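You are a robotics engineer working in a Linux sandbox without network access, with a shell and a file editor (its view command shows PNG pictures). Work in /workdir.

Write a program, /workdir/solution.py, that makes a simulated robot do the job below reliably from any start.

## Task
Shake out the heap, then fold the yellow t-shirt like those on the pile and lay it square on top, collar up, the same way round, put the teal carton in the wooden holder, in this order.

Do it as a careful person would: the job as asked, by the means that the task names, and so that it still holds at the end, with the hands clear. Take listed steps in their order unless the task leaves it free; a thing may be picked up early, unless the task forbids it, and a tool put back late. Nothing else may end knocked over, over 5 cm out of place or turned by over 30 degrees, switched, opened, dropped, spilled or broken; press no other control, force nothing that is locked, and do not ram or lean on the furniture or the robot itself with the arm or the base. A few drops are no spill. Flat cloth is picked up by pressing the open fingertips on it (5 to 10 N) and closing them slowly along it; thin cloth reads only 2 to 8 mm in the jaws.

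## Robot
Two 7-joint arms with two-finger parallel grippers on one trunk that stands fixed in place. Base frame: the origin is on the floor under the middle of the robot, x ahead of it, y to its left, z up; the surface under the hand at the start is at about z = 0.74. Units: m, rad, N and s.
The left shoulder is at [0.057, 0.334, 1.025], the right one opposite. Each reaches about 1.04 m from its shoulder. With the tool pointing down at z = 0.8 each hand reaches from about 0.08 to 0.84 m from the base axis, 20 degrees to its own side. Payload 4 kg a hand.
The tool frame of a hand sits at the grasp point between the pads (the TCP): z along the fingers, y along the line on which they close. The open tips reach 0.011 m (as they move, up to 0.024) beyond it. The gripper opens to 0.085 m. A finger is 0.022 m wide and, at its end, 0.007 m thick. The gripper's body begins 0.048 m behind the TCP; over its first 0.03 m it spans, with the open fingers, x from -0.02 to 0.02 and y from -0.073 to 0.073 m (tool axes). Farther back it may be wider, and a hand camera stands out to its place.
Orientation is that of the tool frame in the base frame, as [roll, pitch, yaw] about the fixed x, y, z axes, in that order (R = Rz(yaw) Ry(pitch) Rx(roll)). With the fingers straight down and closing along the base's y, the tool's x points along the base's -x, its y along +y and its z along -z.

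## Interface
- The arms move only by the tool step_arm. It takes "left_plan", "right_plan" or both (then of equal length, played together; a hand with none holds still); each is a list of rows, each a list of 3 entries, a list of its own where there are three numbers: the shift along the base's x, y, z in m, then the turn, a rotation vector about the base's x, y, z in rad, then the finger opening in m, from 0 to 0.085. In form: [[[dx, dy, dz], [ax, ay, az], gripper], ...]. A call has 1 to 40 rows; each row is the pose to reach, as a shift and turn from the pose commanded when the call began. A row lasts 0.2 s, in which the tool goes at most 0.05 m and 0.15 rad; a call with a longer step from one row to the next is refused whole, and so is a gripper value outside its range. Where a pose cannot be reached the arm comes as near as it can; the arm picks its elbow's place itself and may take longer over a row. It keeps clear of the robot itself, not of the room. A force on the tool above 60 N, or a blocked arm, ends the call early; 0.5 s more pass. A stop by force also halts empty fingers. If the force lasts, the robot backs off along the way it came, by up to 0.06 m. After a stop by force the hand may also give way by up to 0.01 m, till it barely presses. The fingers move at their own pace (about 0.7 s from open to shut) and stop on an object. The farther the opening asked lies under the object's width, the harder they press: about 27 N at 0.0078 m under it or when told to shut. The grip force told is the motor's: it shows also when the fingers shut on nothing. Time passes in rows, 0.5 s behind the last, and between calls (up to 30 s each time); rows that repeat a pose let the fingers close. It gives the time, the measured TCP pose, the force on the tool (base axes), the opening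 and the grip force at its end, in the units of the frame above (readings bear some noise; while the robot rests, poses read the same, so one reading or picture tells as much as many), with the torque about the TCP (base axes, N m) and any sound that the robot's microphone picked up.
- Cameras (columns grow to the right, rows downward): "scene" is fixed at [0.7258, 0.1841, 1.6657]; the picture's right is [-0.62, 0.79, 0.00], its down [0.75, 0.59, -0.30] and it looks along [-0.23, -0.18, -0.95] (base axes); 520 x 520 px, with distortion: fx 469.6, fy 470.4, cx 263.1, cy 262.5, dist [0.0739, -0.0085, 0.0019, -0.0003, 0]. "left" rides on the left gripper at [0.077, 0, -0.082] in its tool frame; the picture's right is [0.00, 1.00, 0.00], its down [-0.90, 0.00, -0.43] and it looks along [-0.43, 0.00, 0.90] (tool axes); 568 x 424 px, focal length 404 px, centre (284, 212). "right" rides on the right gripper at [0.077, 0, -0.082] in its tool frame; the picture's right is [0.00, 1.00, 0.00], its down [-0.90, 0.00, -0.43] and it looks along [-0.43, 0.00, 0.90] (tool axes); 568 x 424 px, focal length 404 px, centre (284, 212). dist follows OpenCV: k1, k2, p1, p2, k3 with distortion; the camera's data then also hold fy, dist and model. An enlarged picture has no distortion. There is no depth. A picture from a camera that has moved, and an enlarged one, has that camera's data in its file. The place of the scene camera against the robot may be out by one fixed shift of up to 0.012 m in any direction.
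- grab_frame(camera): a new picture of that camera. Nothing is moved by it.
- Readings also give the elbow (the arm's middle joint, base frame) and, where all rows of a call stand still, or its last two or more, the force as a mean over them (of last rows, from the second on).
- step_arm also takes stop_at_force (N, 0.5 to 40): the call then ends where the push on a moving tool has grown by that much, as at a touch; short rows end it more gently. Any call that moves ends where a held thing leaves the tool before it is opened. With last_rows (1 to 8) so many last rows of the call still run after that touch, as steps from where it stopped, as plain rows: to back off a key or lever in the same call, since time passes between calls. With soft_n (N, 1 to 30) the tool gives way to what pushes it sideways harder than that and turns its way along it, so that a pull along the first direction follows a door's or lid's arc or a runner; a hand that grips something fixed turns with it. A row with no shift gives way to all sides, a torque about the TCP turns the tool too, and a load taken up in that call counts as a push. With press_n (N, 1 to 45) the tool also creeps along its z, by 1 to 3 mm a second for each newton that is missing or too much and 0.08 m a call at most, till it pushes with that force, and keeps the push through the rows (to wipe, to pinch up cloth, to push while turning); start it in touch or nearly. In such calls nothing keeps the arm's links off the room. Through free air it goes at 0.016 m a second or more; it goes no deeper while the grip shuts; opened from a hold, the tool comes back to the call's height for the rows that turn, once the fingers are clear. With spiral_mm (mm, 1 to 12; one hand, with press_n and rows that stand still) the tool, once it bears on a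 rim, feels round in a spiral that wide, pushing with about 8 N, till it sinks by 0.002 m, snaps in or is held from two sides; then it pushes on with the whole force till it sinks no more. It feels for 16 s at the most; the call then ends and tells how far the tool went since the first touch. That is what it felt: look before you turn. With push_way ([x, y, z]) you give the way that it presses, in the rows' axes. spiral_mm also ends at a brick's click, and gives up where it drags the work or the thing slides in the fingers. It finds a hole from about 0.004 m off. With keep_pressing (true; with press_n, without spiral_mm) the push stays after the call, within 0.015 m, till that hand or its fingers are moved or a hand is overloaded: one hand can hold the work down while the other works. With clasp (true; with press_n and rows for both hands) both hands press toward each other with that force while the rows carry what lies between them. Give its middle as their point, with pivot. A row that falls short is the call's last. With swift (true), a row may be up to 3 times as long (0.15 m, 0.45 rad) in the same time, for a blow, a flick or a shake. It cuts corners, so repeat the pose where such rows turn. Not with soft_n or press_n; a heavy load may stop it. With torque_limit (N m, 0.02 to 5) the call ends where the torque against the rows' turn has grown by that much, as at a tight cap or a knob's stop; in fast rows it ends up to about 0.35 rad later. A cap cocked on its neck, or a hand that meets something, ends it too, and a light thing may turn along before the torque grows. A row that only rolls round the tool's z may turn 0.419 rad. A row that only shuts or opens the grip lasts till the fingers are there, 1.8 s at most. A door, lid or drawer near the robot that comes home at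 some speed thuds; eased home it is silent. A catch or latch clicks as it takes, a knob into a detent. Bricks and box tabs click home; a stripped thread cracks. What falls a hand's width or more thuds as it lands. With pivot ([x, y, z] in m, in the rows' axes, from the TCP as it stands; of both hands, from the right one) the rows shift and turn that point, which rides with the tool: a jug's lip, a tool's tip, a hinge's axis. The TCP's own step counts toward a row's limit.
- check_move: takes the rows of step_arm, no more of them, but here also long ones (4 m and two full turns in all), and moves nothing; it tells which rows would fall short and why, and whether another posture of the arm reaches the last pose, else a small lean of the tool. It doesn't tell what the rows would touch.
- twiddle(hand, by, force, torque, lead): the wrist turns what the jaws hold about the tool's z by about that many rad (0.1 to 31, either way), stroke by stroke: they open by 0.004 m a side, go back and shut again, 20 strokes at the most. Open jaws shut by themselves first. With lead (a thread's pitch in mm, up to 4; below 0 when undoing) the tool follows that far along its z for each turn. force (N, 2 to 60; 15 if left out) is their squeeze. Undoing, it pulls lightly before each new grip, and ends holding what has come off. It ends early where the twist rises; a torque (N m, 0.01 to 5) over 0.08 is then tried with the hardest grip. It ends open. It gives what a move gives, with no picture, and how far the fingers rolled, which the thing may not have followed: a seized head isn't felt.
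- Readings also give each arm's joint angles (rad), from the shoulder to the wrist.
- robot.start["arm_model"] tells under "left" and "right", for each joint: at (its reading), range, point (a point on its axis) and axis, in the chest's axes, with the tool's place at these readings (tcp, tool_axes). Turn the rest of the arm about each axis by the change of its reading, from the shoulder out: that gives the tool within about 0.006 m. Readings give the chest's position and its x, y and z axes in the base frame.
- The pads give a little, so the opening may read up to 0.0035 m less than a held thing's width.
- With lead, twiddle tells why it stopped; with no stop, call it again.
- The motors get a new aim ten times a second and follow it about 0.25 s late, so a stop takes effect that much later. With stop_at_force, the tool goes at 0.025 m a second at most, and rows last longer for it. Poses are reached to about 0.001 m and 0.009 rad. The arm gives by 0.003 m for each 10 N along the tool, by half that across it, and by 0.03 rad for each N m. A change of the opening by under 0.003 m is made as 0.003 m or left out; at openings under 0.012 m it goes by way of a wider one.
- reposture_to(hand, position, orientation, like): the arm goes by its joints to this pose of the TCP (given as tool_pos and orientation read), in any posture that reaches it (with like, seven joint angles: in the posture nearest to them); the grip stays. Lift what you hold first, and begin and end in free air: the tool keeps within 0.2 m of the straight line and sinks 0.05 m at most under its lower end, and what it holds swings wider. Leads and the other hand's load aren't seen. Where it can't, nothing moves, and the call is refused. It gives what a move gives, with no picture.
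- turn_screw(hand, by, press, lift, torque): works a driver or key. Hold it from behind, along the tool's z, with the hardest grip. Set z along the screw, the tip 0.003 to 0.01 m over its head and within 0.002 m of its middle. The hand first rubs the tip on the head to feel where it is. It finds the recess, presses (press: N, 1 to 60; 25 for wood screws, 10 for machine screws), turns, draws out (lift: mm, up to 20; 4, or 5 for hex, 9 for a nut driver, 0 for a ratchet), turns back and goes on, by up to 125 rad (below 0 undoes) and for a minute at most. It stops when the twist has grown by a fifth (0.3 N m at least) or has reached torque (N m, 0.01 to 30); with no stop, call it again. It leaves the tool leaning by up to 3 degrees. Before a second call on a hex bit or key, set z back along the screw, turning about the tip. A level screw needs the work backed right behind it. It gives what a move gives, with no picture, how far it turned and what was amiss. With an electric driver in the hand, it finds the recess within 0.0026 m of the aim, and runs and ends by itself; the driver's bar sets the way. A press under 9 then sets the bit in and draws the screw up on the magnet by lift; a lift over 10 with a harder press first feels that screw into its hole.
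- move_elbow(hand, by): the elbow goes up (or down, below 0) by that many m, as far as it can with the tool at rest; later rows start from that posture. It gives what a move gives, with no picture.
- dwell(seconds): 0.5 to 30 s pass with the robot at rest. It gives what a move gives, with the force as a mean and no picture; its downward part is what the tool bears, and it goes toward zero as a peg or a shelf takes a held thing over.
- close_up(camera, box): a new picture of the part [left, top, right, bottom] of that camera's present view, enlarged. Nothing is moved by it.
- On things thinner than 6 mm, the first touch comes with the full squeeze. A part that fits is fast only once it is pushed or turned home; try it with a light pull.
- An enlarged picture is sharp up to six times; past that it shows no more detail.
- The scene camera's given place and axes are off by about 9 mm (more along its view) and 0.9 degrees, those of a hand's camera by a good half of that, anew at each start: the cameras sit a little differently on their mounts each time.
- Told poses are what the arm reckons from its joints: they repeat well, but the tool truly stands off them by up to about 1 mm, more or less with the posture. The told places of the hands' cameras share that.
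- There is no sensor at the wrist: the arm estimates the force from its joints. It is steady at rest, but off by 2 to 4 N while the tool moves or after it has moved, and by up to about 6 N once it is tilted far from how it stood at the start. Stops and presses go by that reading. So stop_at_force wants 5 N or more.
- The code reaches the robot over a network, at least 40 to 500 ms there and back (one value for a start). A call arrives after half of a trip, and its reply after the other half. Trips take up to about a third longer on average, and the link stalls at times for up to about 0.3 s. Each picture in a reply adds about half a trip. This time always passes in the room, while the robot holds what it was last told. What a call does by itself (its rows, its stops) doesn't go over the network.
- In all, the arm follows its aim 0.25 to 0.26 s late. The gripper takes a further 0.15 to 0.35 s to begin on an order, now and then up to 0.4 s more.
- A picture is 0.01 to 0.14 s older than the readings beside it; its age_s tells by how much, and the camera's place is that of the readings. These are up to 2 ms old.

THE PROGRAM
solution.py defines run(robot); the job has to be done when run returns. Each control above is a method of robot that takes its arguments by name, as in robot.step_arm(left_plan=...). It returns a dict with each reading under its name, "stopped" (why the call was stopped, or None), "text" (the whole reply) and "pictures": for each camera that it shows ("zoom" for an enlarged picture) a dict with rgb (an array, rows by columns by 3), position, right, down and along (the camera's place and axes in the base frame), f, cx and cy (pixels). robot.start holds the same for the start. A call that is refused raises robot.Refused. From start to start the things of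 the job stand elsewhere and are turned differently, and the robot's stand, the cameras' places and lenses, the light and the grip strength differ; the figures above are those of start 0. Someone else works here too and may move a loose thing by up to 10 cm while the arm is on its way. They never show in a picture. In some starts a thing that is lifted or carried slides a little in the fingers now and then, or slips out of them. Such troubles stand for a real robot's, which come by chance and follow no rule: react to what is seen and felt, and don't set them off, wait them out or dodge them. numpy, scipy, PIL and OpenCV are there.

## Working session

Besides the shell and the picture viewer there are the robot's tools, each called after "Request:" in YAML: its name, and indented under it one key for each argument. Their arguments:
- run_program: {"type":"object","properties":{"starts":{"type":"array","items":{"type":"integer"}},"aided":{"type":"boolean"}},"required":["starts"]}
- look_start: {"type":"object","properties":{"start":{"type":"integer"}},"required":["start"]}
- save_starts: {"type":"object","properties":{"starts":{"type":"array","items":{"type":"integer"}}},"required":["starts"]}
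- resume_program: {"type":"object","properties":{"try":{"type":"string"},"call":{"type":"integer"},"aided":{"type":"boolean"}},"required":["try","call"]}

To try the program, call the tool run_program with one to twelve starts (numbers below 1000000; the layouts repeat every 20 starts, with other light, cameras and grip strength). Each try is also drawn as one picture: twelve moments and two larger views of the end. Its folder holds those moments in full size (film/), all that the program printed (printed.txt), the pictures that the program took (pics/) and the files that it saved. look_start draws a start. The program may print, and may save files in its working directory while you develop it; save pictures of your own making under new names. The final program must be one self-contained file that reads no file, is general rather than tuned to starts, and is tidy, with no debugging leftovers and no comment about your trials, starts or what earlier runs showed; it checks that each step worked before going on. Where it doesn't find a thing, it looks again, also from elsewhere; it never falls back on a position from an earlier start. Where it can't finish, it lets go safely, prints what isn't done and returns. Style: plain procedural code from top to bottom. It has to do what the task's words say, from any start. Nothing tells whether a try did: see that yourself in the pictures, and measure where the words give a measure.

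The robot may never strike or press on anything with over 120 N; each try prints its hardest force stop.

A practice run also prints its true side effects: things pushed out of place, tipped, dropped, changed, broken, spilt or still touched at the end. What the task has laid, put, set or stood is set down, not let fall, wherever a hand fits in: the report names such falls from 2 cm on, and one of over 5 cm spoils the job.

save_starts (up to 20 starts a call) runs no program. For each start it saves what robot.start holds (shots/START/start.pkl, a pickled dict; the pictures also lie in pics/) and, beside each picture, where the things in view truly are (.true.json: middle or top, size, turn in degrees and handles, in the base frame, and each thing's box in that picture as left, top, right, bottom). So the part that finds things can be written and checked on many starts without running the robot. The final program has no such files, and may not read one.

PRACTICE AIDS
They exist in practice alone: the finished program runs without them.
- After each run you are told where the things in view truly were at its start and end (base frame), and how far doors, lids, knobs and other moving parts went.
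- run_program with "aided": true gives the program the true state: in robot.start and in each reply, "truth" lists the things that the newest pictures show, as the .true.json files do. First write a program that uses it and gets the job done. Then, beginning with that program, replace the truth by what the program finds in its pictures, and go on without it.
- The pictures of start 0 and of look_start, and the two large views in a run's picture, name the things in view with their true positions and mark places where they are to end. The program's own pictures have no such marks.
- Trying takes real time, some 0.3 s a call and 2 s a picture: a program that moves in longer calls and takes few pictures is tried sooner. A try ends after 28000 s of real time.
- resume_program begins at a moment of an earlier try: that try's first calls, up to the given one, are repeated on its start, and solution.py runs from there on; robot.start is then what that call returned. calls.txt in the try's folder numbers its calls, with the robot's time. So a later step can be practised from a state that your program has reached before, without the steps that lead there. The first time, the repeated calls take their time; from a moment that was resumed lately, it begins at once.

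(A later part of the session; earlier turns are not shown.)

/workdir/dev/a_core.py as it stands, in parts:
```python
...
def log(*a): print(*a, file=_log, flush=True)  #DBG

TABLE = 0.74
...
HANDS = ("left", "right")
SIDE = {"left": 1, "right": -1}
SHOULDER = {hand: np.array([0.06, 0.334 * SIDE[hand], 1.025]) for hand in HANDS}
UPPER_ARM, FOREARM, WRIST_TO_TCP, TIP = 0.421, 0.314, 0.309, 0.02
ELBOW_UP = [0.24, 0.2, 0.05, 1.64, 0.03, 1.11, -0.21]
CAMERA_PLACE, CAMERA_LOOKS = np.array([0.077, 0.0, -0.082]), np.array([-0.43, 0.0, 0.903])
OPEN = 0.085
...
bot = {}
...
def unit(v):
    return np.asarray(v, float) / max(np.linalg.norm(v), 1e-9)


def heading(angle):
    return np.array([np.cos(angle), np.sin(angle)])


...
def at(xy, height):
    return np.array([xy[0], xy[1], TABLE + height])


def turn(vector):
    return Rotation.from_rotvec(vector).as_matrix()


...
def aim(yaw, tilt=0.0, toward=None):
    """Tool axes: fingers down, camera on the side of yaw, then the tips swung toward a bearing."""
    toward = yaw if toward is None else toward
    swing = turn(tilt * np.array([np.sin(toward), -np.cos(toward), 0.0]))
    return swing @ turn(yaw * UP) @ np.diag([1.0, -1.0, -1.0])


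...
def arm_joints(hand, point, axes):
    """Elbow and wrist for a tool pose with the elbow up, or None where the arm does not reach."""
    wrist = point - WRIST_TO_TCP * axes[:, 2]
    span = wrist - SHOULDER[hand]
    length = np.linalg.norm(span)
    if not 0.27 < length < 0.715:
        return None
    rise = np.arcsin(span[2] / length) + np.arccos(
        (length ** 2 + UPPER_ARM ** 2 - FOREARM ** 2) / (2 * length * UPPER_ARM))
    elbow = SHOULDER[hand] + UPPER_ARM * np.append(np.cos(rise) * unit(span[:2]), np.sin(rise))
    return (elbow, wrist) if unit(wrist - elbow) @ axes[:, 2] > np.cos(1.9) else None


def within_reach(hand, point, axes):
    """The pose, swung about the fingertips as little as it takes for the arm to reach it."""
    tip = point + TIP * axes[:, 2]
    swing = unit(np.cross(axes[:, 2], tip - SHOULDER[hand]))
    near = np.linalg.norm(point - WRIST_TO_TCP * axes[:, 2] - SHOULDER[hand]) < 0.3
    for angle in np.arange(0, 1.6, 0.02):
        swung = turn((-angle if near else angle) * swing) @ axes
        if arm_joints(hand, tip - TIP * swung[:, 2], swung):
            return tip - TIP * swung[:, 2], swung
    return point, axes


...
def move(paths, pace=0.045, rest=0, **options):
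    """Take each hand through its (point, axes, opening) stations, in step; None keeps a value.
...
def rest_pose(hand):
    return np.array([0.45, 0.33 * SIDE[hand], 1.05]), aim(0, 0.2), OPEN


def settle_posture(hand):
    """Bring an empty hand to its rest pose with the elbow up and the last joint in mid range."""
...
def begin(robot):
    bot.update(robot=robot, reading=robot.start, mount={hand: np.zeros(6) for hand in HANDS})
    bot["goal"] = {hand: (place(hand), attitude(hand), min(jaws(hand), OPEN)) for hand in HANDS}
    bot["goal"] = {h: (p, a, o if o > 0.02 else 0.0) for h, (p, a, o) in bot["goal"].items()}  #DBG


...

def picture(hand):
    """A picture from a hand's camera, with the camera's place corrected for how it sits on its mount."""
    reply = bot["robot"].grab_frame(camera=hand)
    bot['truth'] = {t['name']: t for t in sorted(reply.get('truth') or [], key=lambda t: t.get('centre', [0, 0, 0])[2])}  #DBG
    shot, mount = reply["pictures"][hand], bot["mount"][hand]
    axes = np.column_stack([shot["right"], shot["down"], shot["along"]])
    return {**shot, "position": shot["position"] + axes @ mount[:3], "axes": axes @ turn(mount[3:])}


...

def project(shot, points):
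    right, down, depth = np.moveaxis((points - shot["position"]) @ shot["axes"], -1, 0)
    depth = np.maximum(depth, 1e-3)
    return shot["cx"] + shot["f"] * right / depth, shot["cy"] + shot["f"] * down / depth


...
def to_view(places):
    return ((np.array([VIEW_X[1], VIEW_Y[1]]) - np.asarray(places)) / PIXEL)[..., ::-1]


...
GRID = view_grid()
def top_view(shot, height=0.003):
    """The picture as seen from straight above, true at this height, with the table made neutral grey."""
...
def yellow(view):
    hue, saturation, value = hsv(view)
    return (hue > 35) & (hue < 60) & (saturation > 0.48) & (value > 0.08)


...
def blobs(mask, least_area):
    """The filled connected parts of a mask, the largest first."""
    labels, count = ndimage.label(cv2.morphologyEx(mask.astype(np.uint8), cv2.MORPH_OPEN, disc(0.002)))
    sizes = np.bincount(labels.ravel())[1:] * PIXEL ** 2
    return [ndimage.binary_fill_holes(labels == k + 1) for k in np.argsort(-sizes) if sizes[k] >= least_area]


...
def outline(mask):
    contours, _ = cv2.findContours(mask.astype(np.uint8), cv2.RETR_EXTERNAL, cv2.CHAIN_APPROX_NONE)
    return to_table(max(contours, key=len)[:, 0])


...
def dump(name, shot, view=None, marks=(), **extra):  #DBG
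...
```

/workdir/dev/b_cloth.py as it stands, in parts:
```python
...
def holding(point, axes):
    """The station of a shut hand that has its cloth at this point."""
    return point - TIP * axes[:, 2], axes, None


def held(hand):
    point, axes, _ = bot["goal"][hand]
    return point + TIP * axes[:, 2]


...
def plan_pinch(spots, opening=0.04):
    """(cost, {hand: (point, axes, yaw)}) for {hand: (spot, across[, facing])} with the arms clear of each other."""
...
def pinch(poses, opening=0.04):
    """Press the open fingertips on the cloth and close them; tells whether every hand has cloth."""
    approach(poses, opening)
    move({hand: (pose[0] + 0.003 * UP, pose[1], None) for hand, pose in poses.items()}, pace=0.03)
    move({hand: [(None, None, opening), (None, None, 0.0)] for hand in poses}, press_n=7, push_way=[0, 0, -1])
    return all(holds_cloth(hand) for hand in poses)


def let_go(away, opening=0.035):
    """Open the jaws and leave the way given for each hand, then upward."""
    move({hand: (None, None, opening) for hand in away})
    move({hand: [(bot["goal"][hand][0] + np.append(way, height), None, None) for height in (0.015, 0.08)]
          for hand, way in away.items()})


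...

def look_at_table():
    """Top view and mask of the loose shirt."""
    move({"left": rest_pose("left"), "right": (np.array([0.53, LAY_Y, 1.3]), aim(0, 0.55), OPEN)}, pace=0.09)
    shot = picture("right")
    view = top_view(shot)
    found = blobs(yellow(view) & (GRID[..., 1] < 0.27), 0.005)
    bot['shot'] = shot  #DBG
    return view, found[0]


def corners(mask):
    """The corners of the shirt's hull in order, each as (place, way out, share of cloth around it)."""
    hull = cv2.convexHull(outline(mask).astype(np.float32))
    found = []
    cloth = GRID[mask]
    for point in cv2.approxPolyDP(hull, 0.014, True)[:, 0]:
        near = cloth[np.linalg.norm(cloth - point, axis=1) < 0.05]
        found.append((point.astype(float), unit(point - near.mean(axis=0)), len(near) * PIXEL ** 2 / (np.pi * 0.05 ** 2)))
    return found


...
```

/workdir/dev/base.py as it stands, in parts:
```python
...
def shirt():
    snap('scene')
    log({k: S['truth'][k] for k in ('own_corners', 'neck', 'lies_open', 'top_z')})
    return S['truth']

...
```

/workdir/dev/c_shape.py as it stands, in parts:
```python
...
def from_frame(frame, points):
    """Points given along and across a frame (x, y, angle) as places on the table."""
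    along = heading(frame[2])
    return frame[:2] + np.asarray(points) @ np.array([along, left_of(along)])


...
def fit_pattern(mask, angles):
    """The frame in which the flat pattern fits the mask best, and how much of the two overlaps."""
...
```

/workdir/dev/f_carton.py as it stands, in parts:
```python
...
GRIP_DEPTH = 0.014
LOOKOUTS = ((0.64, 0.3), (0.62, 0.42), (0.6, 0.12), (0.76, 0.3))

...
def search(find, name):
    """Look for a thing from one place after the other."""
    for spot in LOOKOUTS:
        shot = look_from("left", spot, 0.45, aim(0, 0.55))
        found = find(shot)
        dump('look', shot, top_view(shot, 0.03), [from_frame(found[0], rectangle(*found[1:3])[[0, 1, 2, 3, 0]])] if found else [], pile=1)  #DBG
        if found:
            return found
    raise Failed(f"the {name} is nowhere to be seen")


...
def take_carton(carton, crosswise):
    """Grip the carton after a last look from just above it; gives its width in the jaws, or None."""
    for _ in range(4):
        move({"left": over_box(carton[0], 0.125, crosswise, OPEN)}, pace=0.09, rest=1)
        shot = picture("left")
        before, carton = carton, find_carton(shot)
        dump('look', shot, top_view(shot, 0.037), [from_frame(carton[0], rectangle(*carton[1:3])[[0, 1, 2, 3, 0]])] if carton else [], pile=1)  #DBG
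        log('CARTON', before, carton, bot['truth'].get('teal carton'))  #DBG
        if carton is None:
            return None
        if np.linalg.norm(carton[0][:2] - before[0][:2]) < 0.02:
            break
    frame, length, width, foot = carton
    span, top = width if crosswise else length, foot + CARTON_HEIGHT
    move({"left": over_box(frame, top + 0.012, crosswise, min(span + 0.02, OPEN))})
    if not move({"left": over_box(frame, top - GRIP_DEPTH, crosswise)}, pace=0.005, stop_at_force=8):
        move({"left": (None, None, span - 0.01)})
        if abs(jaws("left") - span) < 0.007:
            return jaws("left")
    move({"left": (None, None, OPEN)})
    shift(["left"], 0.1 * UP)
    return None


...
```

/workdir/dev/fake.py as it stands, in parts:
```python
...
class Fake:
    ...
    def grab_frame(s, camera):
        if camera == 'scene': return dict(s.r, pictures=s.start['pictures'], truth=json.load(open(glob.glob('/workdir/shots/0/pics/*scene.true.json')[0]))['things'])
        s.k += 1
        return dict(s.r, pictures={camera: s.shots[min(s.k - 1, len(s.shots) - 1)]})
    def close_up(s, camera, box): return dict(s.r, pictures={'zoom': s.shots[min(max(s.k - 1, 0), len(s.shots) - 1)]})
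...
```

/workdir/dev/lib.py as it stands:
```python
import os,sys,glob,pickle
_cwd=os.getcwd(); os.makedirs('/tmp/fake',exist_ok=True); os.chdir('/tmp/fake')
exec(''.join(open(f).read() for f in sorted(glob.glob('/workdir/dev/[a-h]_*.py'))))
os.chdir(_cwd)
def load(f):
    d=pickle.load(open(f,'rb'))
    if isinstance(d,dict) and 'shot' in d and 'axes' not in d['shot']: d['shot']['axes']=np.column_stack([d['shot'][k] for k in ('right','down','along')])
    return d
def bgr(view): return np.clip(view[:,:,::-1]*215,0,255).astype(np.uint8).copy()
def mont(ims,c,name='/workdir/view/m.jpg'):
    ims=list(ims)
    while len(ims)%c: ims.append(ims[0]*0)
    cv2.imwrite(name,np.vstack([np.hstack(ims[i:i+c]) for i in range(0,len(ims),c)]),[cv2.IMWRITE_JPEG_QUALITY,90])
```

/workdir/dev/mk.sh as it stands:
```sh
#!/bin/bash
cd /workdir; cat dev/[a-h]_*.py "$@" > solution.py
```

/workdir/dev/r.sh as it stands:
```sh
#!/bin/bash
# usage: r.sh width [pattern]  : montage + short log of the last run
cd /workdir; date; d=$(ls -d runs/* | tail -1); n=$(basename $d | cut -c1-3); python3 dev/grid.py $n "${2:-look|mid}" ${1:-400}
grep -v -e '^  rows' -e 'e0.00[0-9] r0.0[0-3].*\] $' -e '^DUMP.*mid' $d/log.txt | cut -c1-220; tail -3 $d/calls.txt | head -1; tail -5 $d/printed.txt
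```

```bash
cd /workdir; python3 - <<'E'
s=open('dev/a_core.py').read()
s=s.replace(", mount={hand: np.zeros(6) for hand in HANDS})",", mount=np.zeros(6))")
old=s[s.index('def picture(hand'):s.index('def project(')]
new='''def picture():
    """A picture from the left hand's camera, whose place is corrected for how it sits on its mount."""
    reply = bot["robot"].grab_frame(camera="left")
    bot['truth'] = {t['name']: t for t in sorted(reply.get('truth') or [], key=lambda t: t.get('centre', [0, 0, 0])[2])}  #DBG
    shot, mount = reply["pictures"]["left"], bot["mount"]
    axes = np.column_stack([shot["right"], shot["down"], shot["along"]])
    return {**shot, "position": shot["position"] + axes @ mount[:3], "axes": axes @ turn(mount[3:])}


def look_from(spot, height, yaw=0.0, tilt=0.45):
    """Take a picture with the camera at this height and aimed at the spot; both hands must be empty."""
    for hand in HANDS:
        joints = bot["reading"][hand + "_joint angles"]
        if abs(joints[0]) > 2.4 or min(joints[1], joints[3], joints[5] + 0.2) < 0 or abs(joints[6]) > 2.8:
            settle_posture(hand)
    axes = aim(yaw, tilt)
    along = axes @ CAMERA_LOOKS
    point = at(spot, 0) + height / along[2] * along - axes @ CAMERA_PLACE
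    move({"left": (point, axes, OPEN), "right": rest_pose("right")}, pace=0.09, rest=1)
    return picture()


def matched_rays(shots):
    """(pair of pictures, pair of rays in the camera's axes) for the features that two pictures share."""
    sift = cv2.SIFT_create(contrastThreshold=0.015)
    found = [sift.detectAndCompute(cv2.cvtColor(shot["rgb"], cv2.COLOR_RGB2GRAY), None) for shot in shots]
    for pair in itertools.combinations([k for k in range(len(shots)) if len(found[k][0]) > 1], 2):
        for best, second in cv2.BFMatcher().knnMatch(*(found[k][1] for k in pair), k=2):
            if best.distance < 0.8 * second.distance:
                pixels = [found[k][0][i].pt for k, i in zip(pair, (best.queryIdx, best.trainIdx))]
                yield pair, [unit([u - shots[k]["cx"], v - shots[k]["cy"], shots[k]["f"]])
                             for k, (u, v) in zip(pair, pixels)]


def calibrate(spot):
    """Find how the camera sits on its mount: the rays to one thing from different attitudes must meet."""
    shots = [look_from(spot, *view) for view in ((0.46, 1.3, 0.45), (0.3, 0.8, 0.2), (0.36, 0, 0.1), (0.5, 0, 0.5),
                                                 (0.4, -1.2, 0.5), (0.26, -1.5, 0.1))]
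    pickle.dump(shots, open('cal.pkl', 'wb'))  #DBG
    matches = list(matched_rays(shots))
    if len(matches) < 50:
        return
    pairs, rays = map(np.array, zip(*matches))
    origins, axes = (np.array([shot[key] for shot in shots])[pairs] for key in ("position", "axes"))

    def cast(mount):
        return origins + axes @ mount[:3], np.einsum("nkij,nkj->nki", axes @ turn(mount[3:]), rays)

    def gaps(mount):
        starts, ways = cast(mount)
        normals = np.cross(ways[:, 0], ways[:, 1])
        return np.sum(normals * (starts[:, 0] - starts[:, 1]), axis=1) / (np.linalg.norm(normals, axis=1) + 1e-6)

    mount = np.zeros(6)
    starts, ways = cast(mount)
    spots = starts + ways * ((TABLE + 0.03 - starts[..., 2]) / ways[..., 2])[..., None]
    on_table = np.linalg.norm(spots[:, 0] - spots[:, 1], axis=1) < 0.05
    for scale in (0.008, 0.004, 0.002, 0.001, 0.0005, 0.0005):
        weights = on_table / (1 + (gaps(mount) / scale) ** 2)
        mount = optimize.least_squares(lambda m: np.concatenate([weights * gaps(m), 0.2 * m[:3], 0.1 * m[3:]]), mount).x
    log('CAL', np.round(mount * 1000, 1), on_table.sum(), np.sum(abs(gaps(mount)) < 0.001))  #DBG
    if abs(mount).max() < 0.05:
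        bot["mount"] = mount


'''
s=s.replace(old,new)
s=s.replace("    return (elbow, wrist) if unit(wrist - elbow) @ axes[:, 2] > np.cos(1.9) else None","    return (elbow, wrist) if rise < 1.45 and unit(wrist - elbow) @ axes[:, 2] > np.cos(1.9) else None")
s=s.replace('''    near = np.linalg.norm(point - WRIST_TO_TCP * axes[:, 2] - SHOULDER[hand]) < 0.3
    for angle in np.arange(0, 1.6, 0.02):
        swung = turn((-angle if near else angle) * swing) @ axes
''','''    for angle in sorted(0.02 * np.arange(-40, 80), key=abs):
        swung = turn(angle * swing) @ axes
''')
s=s.replace("return np.array([0.45, 0.33 * SIDE[hand], 1.05]), aim(0, 0.2), OPEN","return np.array([0.52, 0.35 * SIDE[hand], 1.03]), aim(0, 0.15), OPEN")
s=s.replace("ELBOW_UP = [0.24, 0.2, 0.05, 1.64, 0.03, 1.11, -0.21]","ELBOW_UP = [0.0, 0.3, 0.0, 1.6, 0.0, 1.1, 0.0]")
open('dev/a_core.py','w').write(s)
s=open('dev/f_carton.py').read()
s=s.replace('look_from("left", spot, 0.45, aim(0, 0.55))','look_from(spot, 0.48)').replace('picture("left")','picture()')
s=s.replace("LOOKOUTS = ((0.64, 0.3), (0.62, 0.42), (0.6, 0.12), (0.76, 0.3))","LOOKOUTS = ((0.61, 0.3), (0.6, 0.44), (0.6, 0.12), (0.74, 0.3))")
open('dev/f_carton.py','w').write(s)
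s=open('dev/b_cloth.py').read()
old=s[s.index('def look_at_table'):s.index('def corners(')]
new='''def look_at_table():
    """Top view and mask of the loose shirt."""
    shot = look_from((0.645, -0.04), 0.62, tilt=0.55)
    view = top_view(shot)
    found = blobs(yellow(view) & (GRID[..., 1] < 0.27), 0.005)
    bot['shot'] = shot  #DBG
    return view, found[0]


'''
s=s.replace(old,new)
open('dev/b_cloth.py','w').write(s)
open('dev/dbg.py','w').write('''

def look(marks=()):  #DBG
    view, mask = look_at_table()  #DBG
    dump('look', bot['shot'], view, marks)  #DBG
    return mask  #DBG
def scene(box=[0, 130, 300, 430]): dump('mid', bot['robot'].close_up(camera='scene', box=box)['pictures']['zoom'])  #DBG
''')
E
cat > dev/e16.py <<'E'

def nearest_edge(mask, spot):
    edge = outline(mask)
    return edge[np.linalg.norm(edge - spot, axis=1).argmin()]

def run(robot):
    begin(robot)
    mask = look()
    frame, fit = fit_pattern(mask, [np.pi])
    spots = {}
    for hand in HANDS:
        side = -SIDE[hand]
        out = heading(frame[2] + side * 0.5)
        spots[hand] = nearest_edge(mask, from_frame(frame, [-0.057, side * 0.162])) - 0.007 * out, out, -SIDE[hand] * np.pi / 2
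    cost, poses = plan_pinch(spots, 0.03)
    log(cost, pinch(poses, 0.03))
    start = {hand: held(hand)[:2] for hand in HANDS}
    def stations(path):
        return {hand: [holding(at(start[hand] + [back, -SIDE[hand] * inward], height), aim(poses[hand][2], tilt)) for back, inward, height, tilt in path] for hand in HANDS}
    move(stations([(0.01, 0.005, 0.06, 0), (0.03, 0.01, 0.12, 0)]), pace=0.03, rest=2)
    scene()
    move(stations([(0.025, 0.03, 0.085, 0), (0.01, 0.085, 0.03, 0)]), pace=0.02)
    scene()
    move(stations([(0.0, 0.06, 0.012, 0), (0.0, 0.0, 0.012, 0)]), pace=0.02)
    scene()
    let_go({hand: np.array([-0.02, 0]) for hand in HANDS}, 0.03)
    look()
E
dev/mk.sh dev/dbg.py dev/e16.py; python3 dev/fake.py runs/015_start4/01_look.pkl; grep -v '^  [lr] t' /tmp/fake/log.txt | cut -c1-200
```

```text
ok 0.22484731674194336
  rows 15 gap 0.187
DUMP 01_look 
  rows 11 gap 0.111
  rows 3 gap 0.111
  rows 2 gap 0.111
1.6073040943878116e-30 True
  rows 7 gap 0.091
  rows 7 gap -0.056
  rows 5 gap -0.033
  rows 1 gap 0.111
  rows 3 gap 0.111
  rows 11 gap 0.106
DUMP 05_look 
```

Request:
resume_program:
  try: "014_start4"
  call: 78
  aided: true

```text
start 4: the program ran to its end; ended at 222 s after 15 calls; force stops 0; side effects: none; picture: runs/018_start4/film.png
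truly, at the start (base frame, m): yellow t-shirt middle [0.656, 0.073, 0.772], its own corners (two of the hem, then the upper outer ends) [[0.66, -0.006, 0.741], [0.651, 0.066, 0.741], [0.754, 0.123, 0.741], [0.579, 0.019, 0.741]], the middle of its top edge [0.678, 0.157, 0.745], 20% lying open; teal carton middle [0.562, 0.289, 0.763], turned -93.0 degrees; wooden holder top [0.706, 0.272, 0.753], turned -97.0 degrees; folded yellow t-shirt middle [0.651, 0.442, 0.78], turned -96.0 degrees; pile board middle [0.651, 0.401, 0.753], turned -97.0 degrees; folded yellow t-shirt middle [0.661, 0.439, 0.759], turned -98.0 degrees
truly, at the end (base frame, m): yellow t-shirt middle [0.662, -0.064, 0.746], its own corners (two of the hem, then the upper outer ends) [[0.869, 0.106, 0.752], [0.893, -0.189, 0.745], [0.584, -0.269, 0.741], [0.562, 0.107, 0.741]], the middle of its top edge [0.468, -0.086, 0.742], 90% lying open; teal carton middle [0.562, 0.289, 0.763], turned -93.0 degrees; wooden holder top [0.706, 0.272, 0.753], turned -97.0 degrees
```

```bash
cd /workdir; dev/r.sh 390
```

```text
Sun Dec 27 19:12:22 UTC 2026
DUMP 01_look {'own_corners': [[0.885, 0.107, 0.752], [0.901, -0.186, 0.746], [0.6, -0.232, 0.741], [0.577, 0.12, 0.741]], 'neck': [0.49, -0.083, 0.743], 'lies_open': 0.9, 'top_z': 0.77}
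1.6073040943878116e-30 True
  l t=212.0 w8 [0.532 0.015 0.784] e0.012 r0.04 0.0019 [-4.8, 16.5, -0.6] [0.4, 0.9, -0.4, 1.4, 0.3, 0.9, 1.2] 
  r t=212.0 w8 [ 0.553 -0.149  0.788] e0.010 r0.04 0.0032 [4.4, -16.4, 0.8] [0.0, 0.9, -0.5, 1.5, 0.5, 0.8, 1.5] the arm fell short
  l t=214.3 w8 [0.523 0.08  0.776] e0.010 r0.03 0.0019 [-1.4, -1.1, 0.6] [0.3, 0.9, -0.3, 1.5, 0.4, 0.8, 1.2] 
  r t=214.3 w8 [ 0.538 -0.213  0.772] e0.011 r0.04 0.0032 [1.4, 0.0, -0.1] [-0.0, 0.8, -0.4, 1.7, 0.5, 0.8, 1.4] 
  l t=216.4 w5 [0.523 0.08  0.776] e0.010 r0.04 0.03 [-1.1, -0.7, 0.8] [0.3, 0.9, -0.3, 1.5, 0.4, 0.8, 1.2] 
  r t=216.4 w5 [ 0.538 -0.214  0.772] e0.011 r0.04 0.0305 [1.5, -0.6, 0.1] [-0.0, 0.8, -0.4, 1.7, 0.5, 0.8, 1.4] 
  l t=217.9 w4 [0.504 0.08  0.856] e0.010 r0.03 0.03 [-2.1, 0.1, 2.0] [0.3, 0.7, -0.4, 1.5, 0.3, 1.0, 1.2] 
  r t=217.9 w4 [ 0.518 -0.214  0.853] e0.010 r0.04 0.0305 [-0.2, -1.3, 0.3] [-0.1, 0.7, -0.5, 1.7, 0.5, 0.9, 1.5] 
  l t=221.2 w2 [ 0.556 -0.049  1.254] e0.010 r0.04 0.0853 [-1.0, 0.1, 0.8] [1.0, 0.6, 0.7, 0.5, -0.1, 1.6, -0.6] 
  r t=221.2 w2 [ 0.518 -0.34   1.03 ] e0.010 r0.04 0.0853 [1.0, 0.1, 1.4] [-0.1, 0.3, -0.1, 1.6, 0.0, 1.2, 0.0] 
DUMP 05_look {'own_corners': [[0.869, 0.106, 0.752], [0.893, -0.189, 0.745], [0.584, -0.269, 0.741], [0.562, 0.107, 0.741]], 'neck': [0.468, -0.086, 0.742], 'lies_open': 0.9, 'top_z': 0.774}
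91 217.9 s step_arm
```

View /workdir/view/m.jpg

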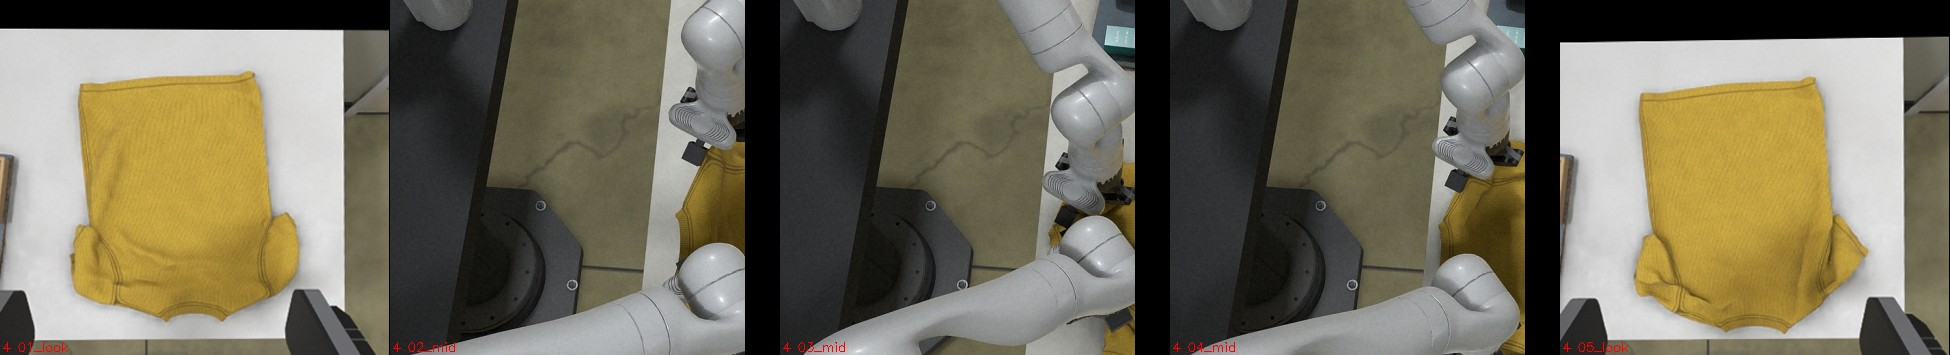

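```bash
cd /workdir; cat > /tmp/p4.py <<'E'
exec(open('/workdir/dev/lib.py').read())
R=[]
for f in sorted(glob.glob('runs/0*/*_look.pkl')):
    d=load(f)
    if not isinstance(d,dict) or not d.get('truth') or 'yellow t-shirt' not in d['truth']: continue
    t=d['truth']['yellow t-shirt']; c=np.array(t['own_corners']); n=np.array(t['neck'])
    R.append((max(np.linalg.norm(c[2:]-n,axis=1)),np.linalg.norm(c[2]-c[3]),t['lies_open'],t['top_z'],f))
for r in sorted(R,key=lambda r:-r[2])[:10]: print(np.round(r[:4],3),r[4])
print(sorted(np.round([r[0] for r in R],3))[-12:])
ims=[]
for r in sorted(R,key=lambda r:-r[2])[:7]+[(0,0,0,0,'runs/018_start4/05_look.pkl')]:
    d=load(r[4]); im=bgr(top_view(d['shot'])); 
    im=cv2.resize(im,None,fx=1.6,fy=1.6,interpolation=cv2.INTER_CUBIC)
    for c in d['truth']['yellow t-shirt']['own_corners']: cv2.circle(im,tuple(int(x*1.6) for x in to_view(c[:2])),3,(0,0,255),1)
    ims.append(im[100:540,380:860])
mont(ims,4)
E
python3 /tmp/p4.py
```

```text
[0.233 0.364 0.92  0.765] runs/009_start7/09_look.pkl
[0.214 0.351 0.92  0.762] runs/009_start8/09_look.pkl
[0.214 0.351 0.92  0.762] runs/010_start8/01_look.pkl
[0.247 0.348 0.91  0.768] runs/009_start2/05_look.pkl
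[0.247 0.409 0.91  0.774] runs/009_start2/09_look.pkl
[0.225 0.331 0.9   0.775] runs/009_start4/09_look.pkl
[0.257 0.388 0.9   0.769] runs/009_start9/09_look.pkl
[0.225 0.331 0.9   0.775] runs/013_start4/01_look.pkl
[0.225 0.331 0.9   0.775] runs/014_start4/01_look.pkl
[0.221 0.353 0.9   0.77 ] runs/014_start4/06_look.pkl
[np.float64(0.251), np.float64(0.253), np.float64(0.255), np.float64(0.255), np.float64(0.256), np.float64(0.257), np.float64(0.257), np.float64(0.258), np.float64(0.259), np.float64(0.259), np.float64(0.259), np.float64(0.262)]
```

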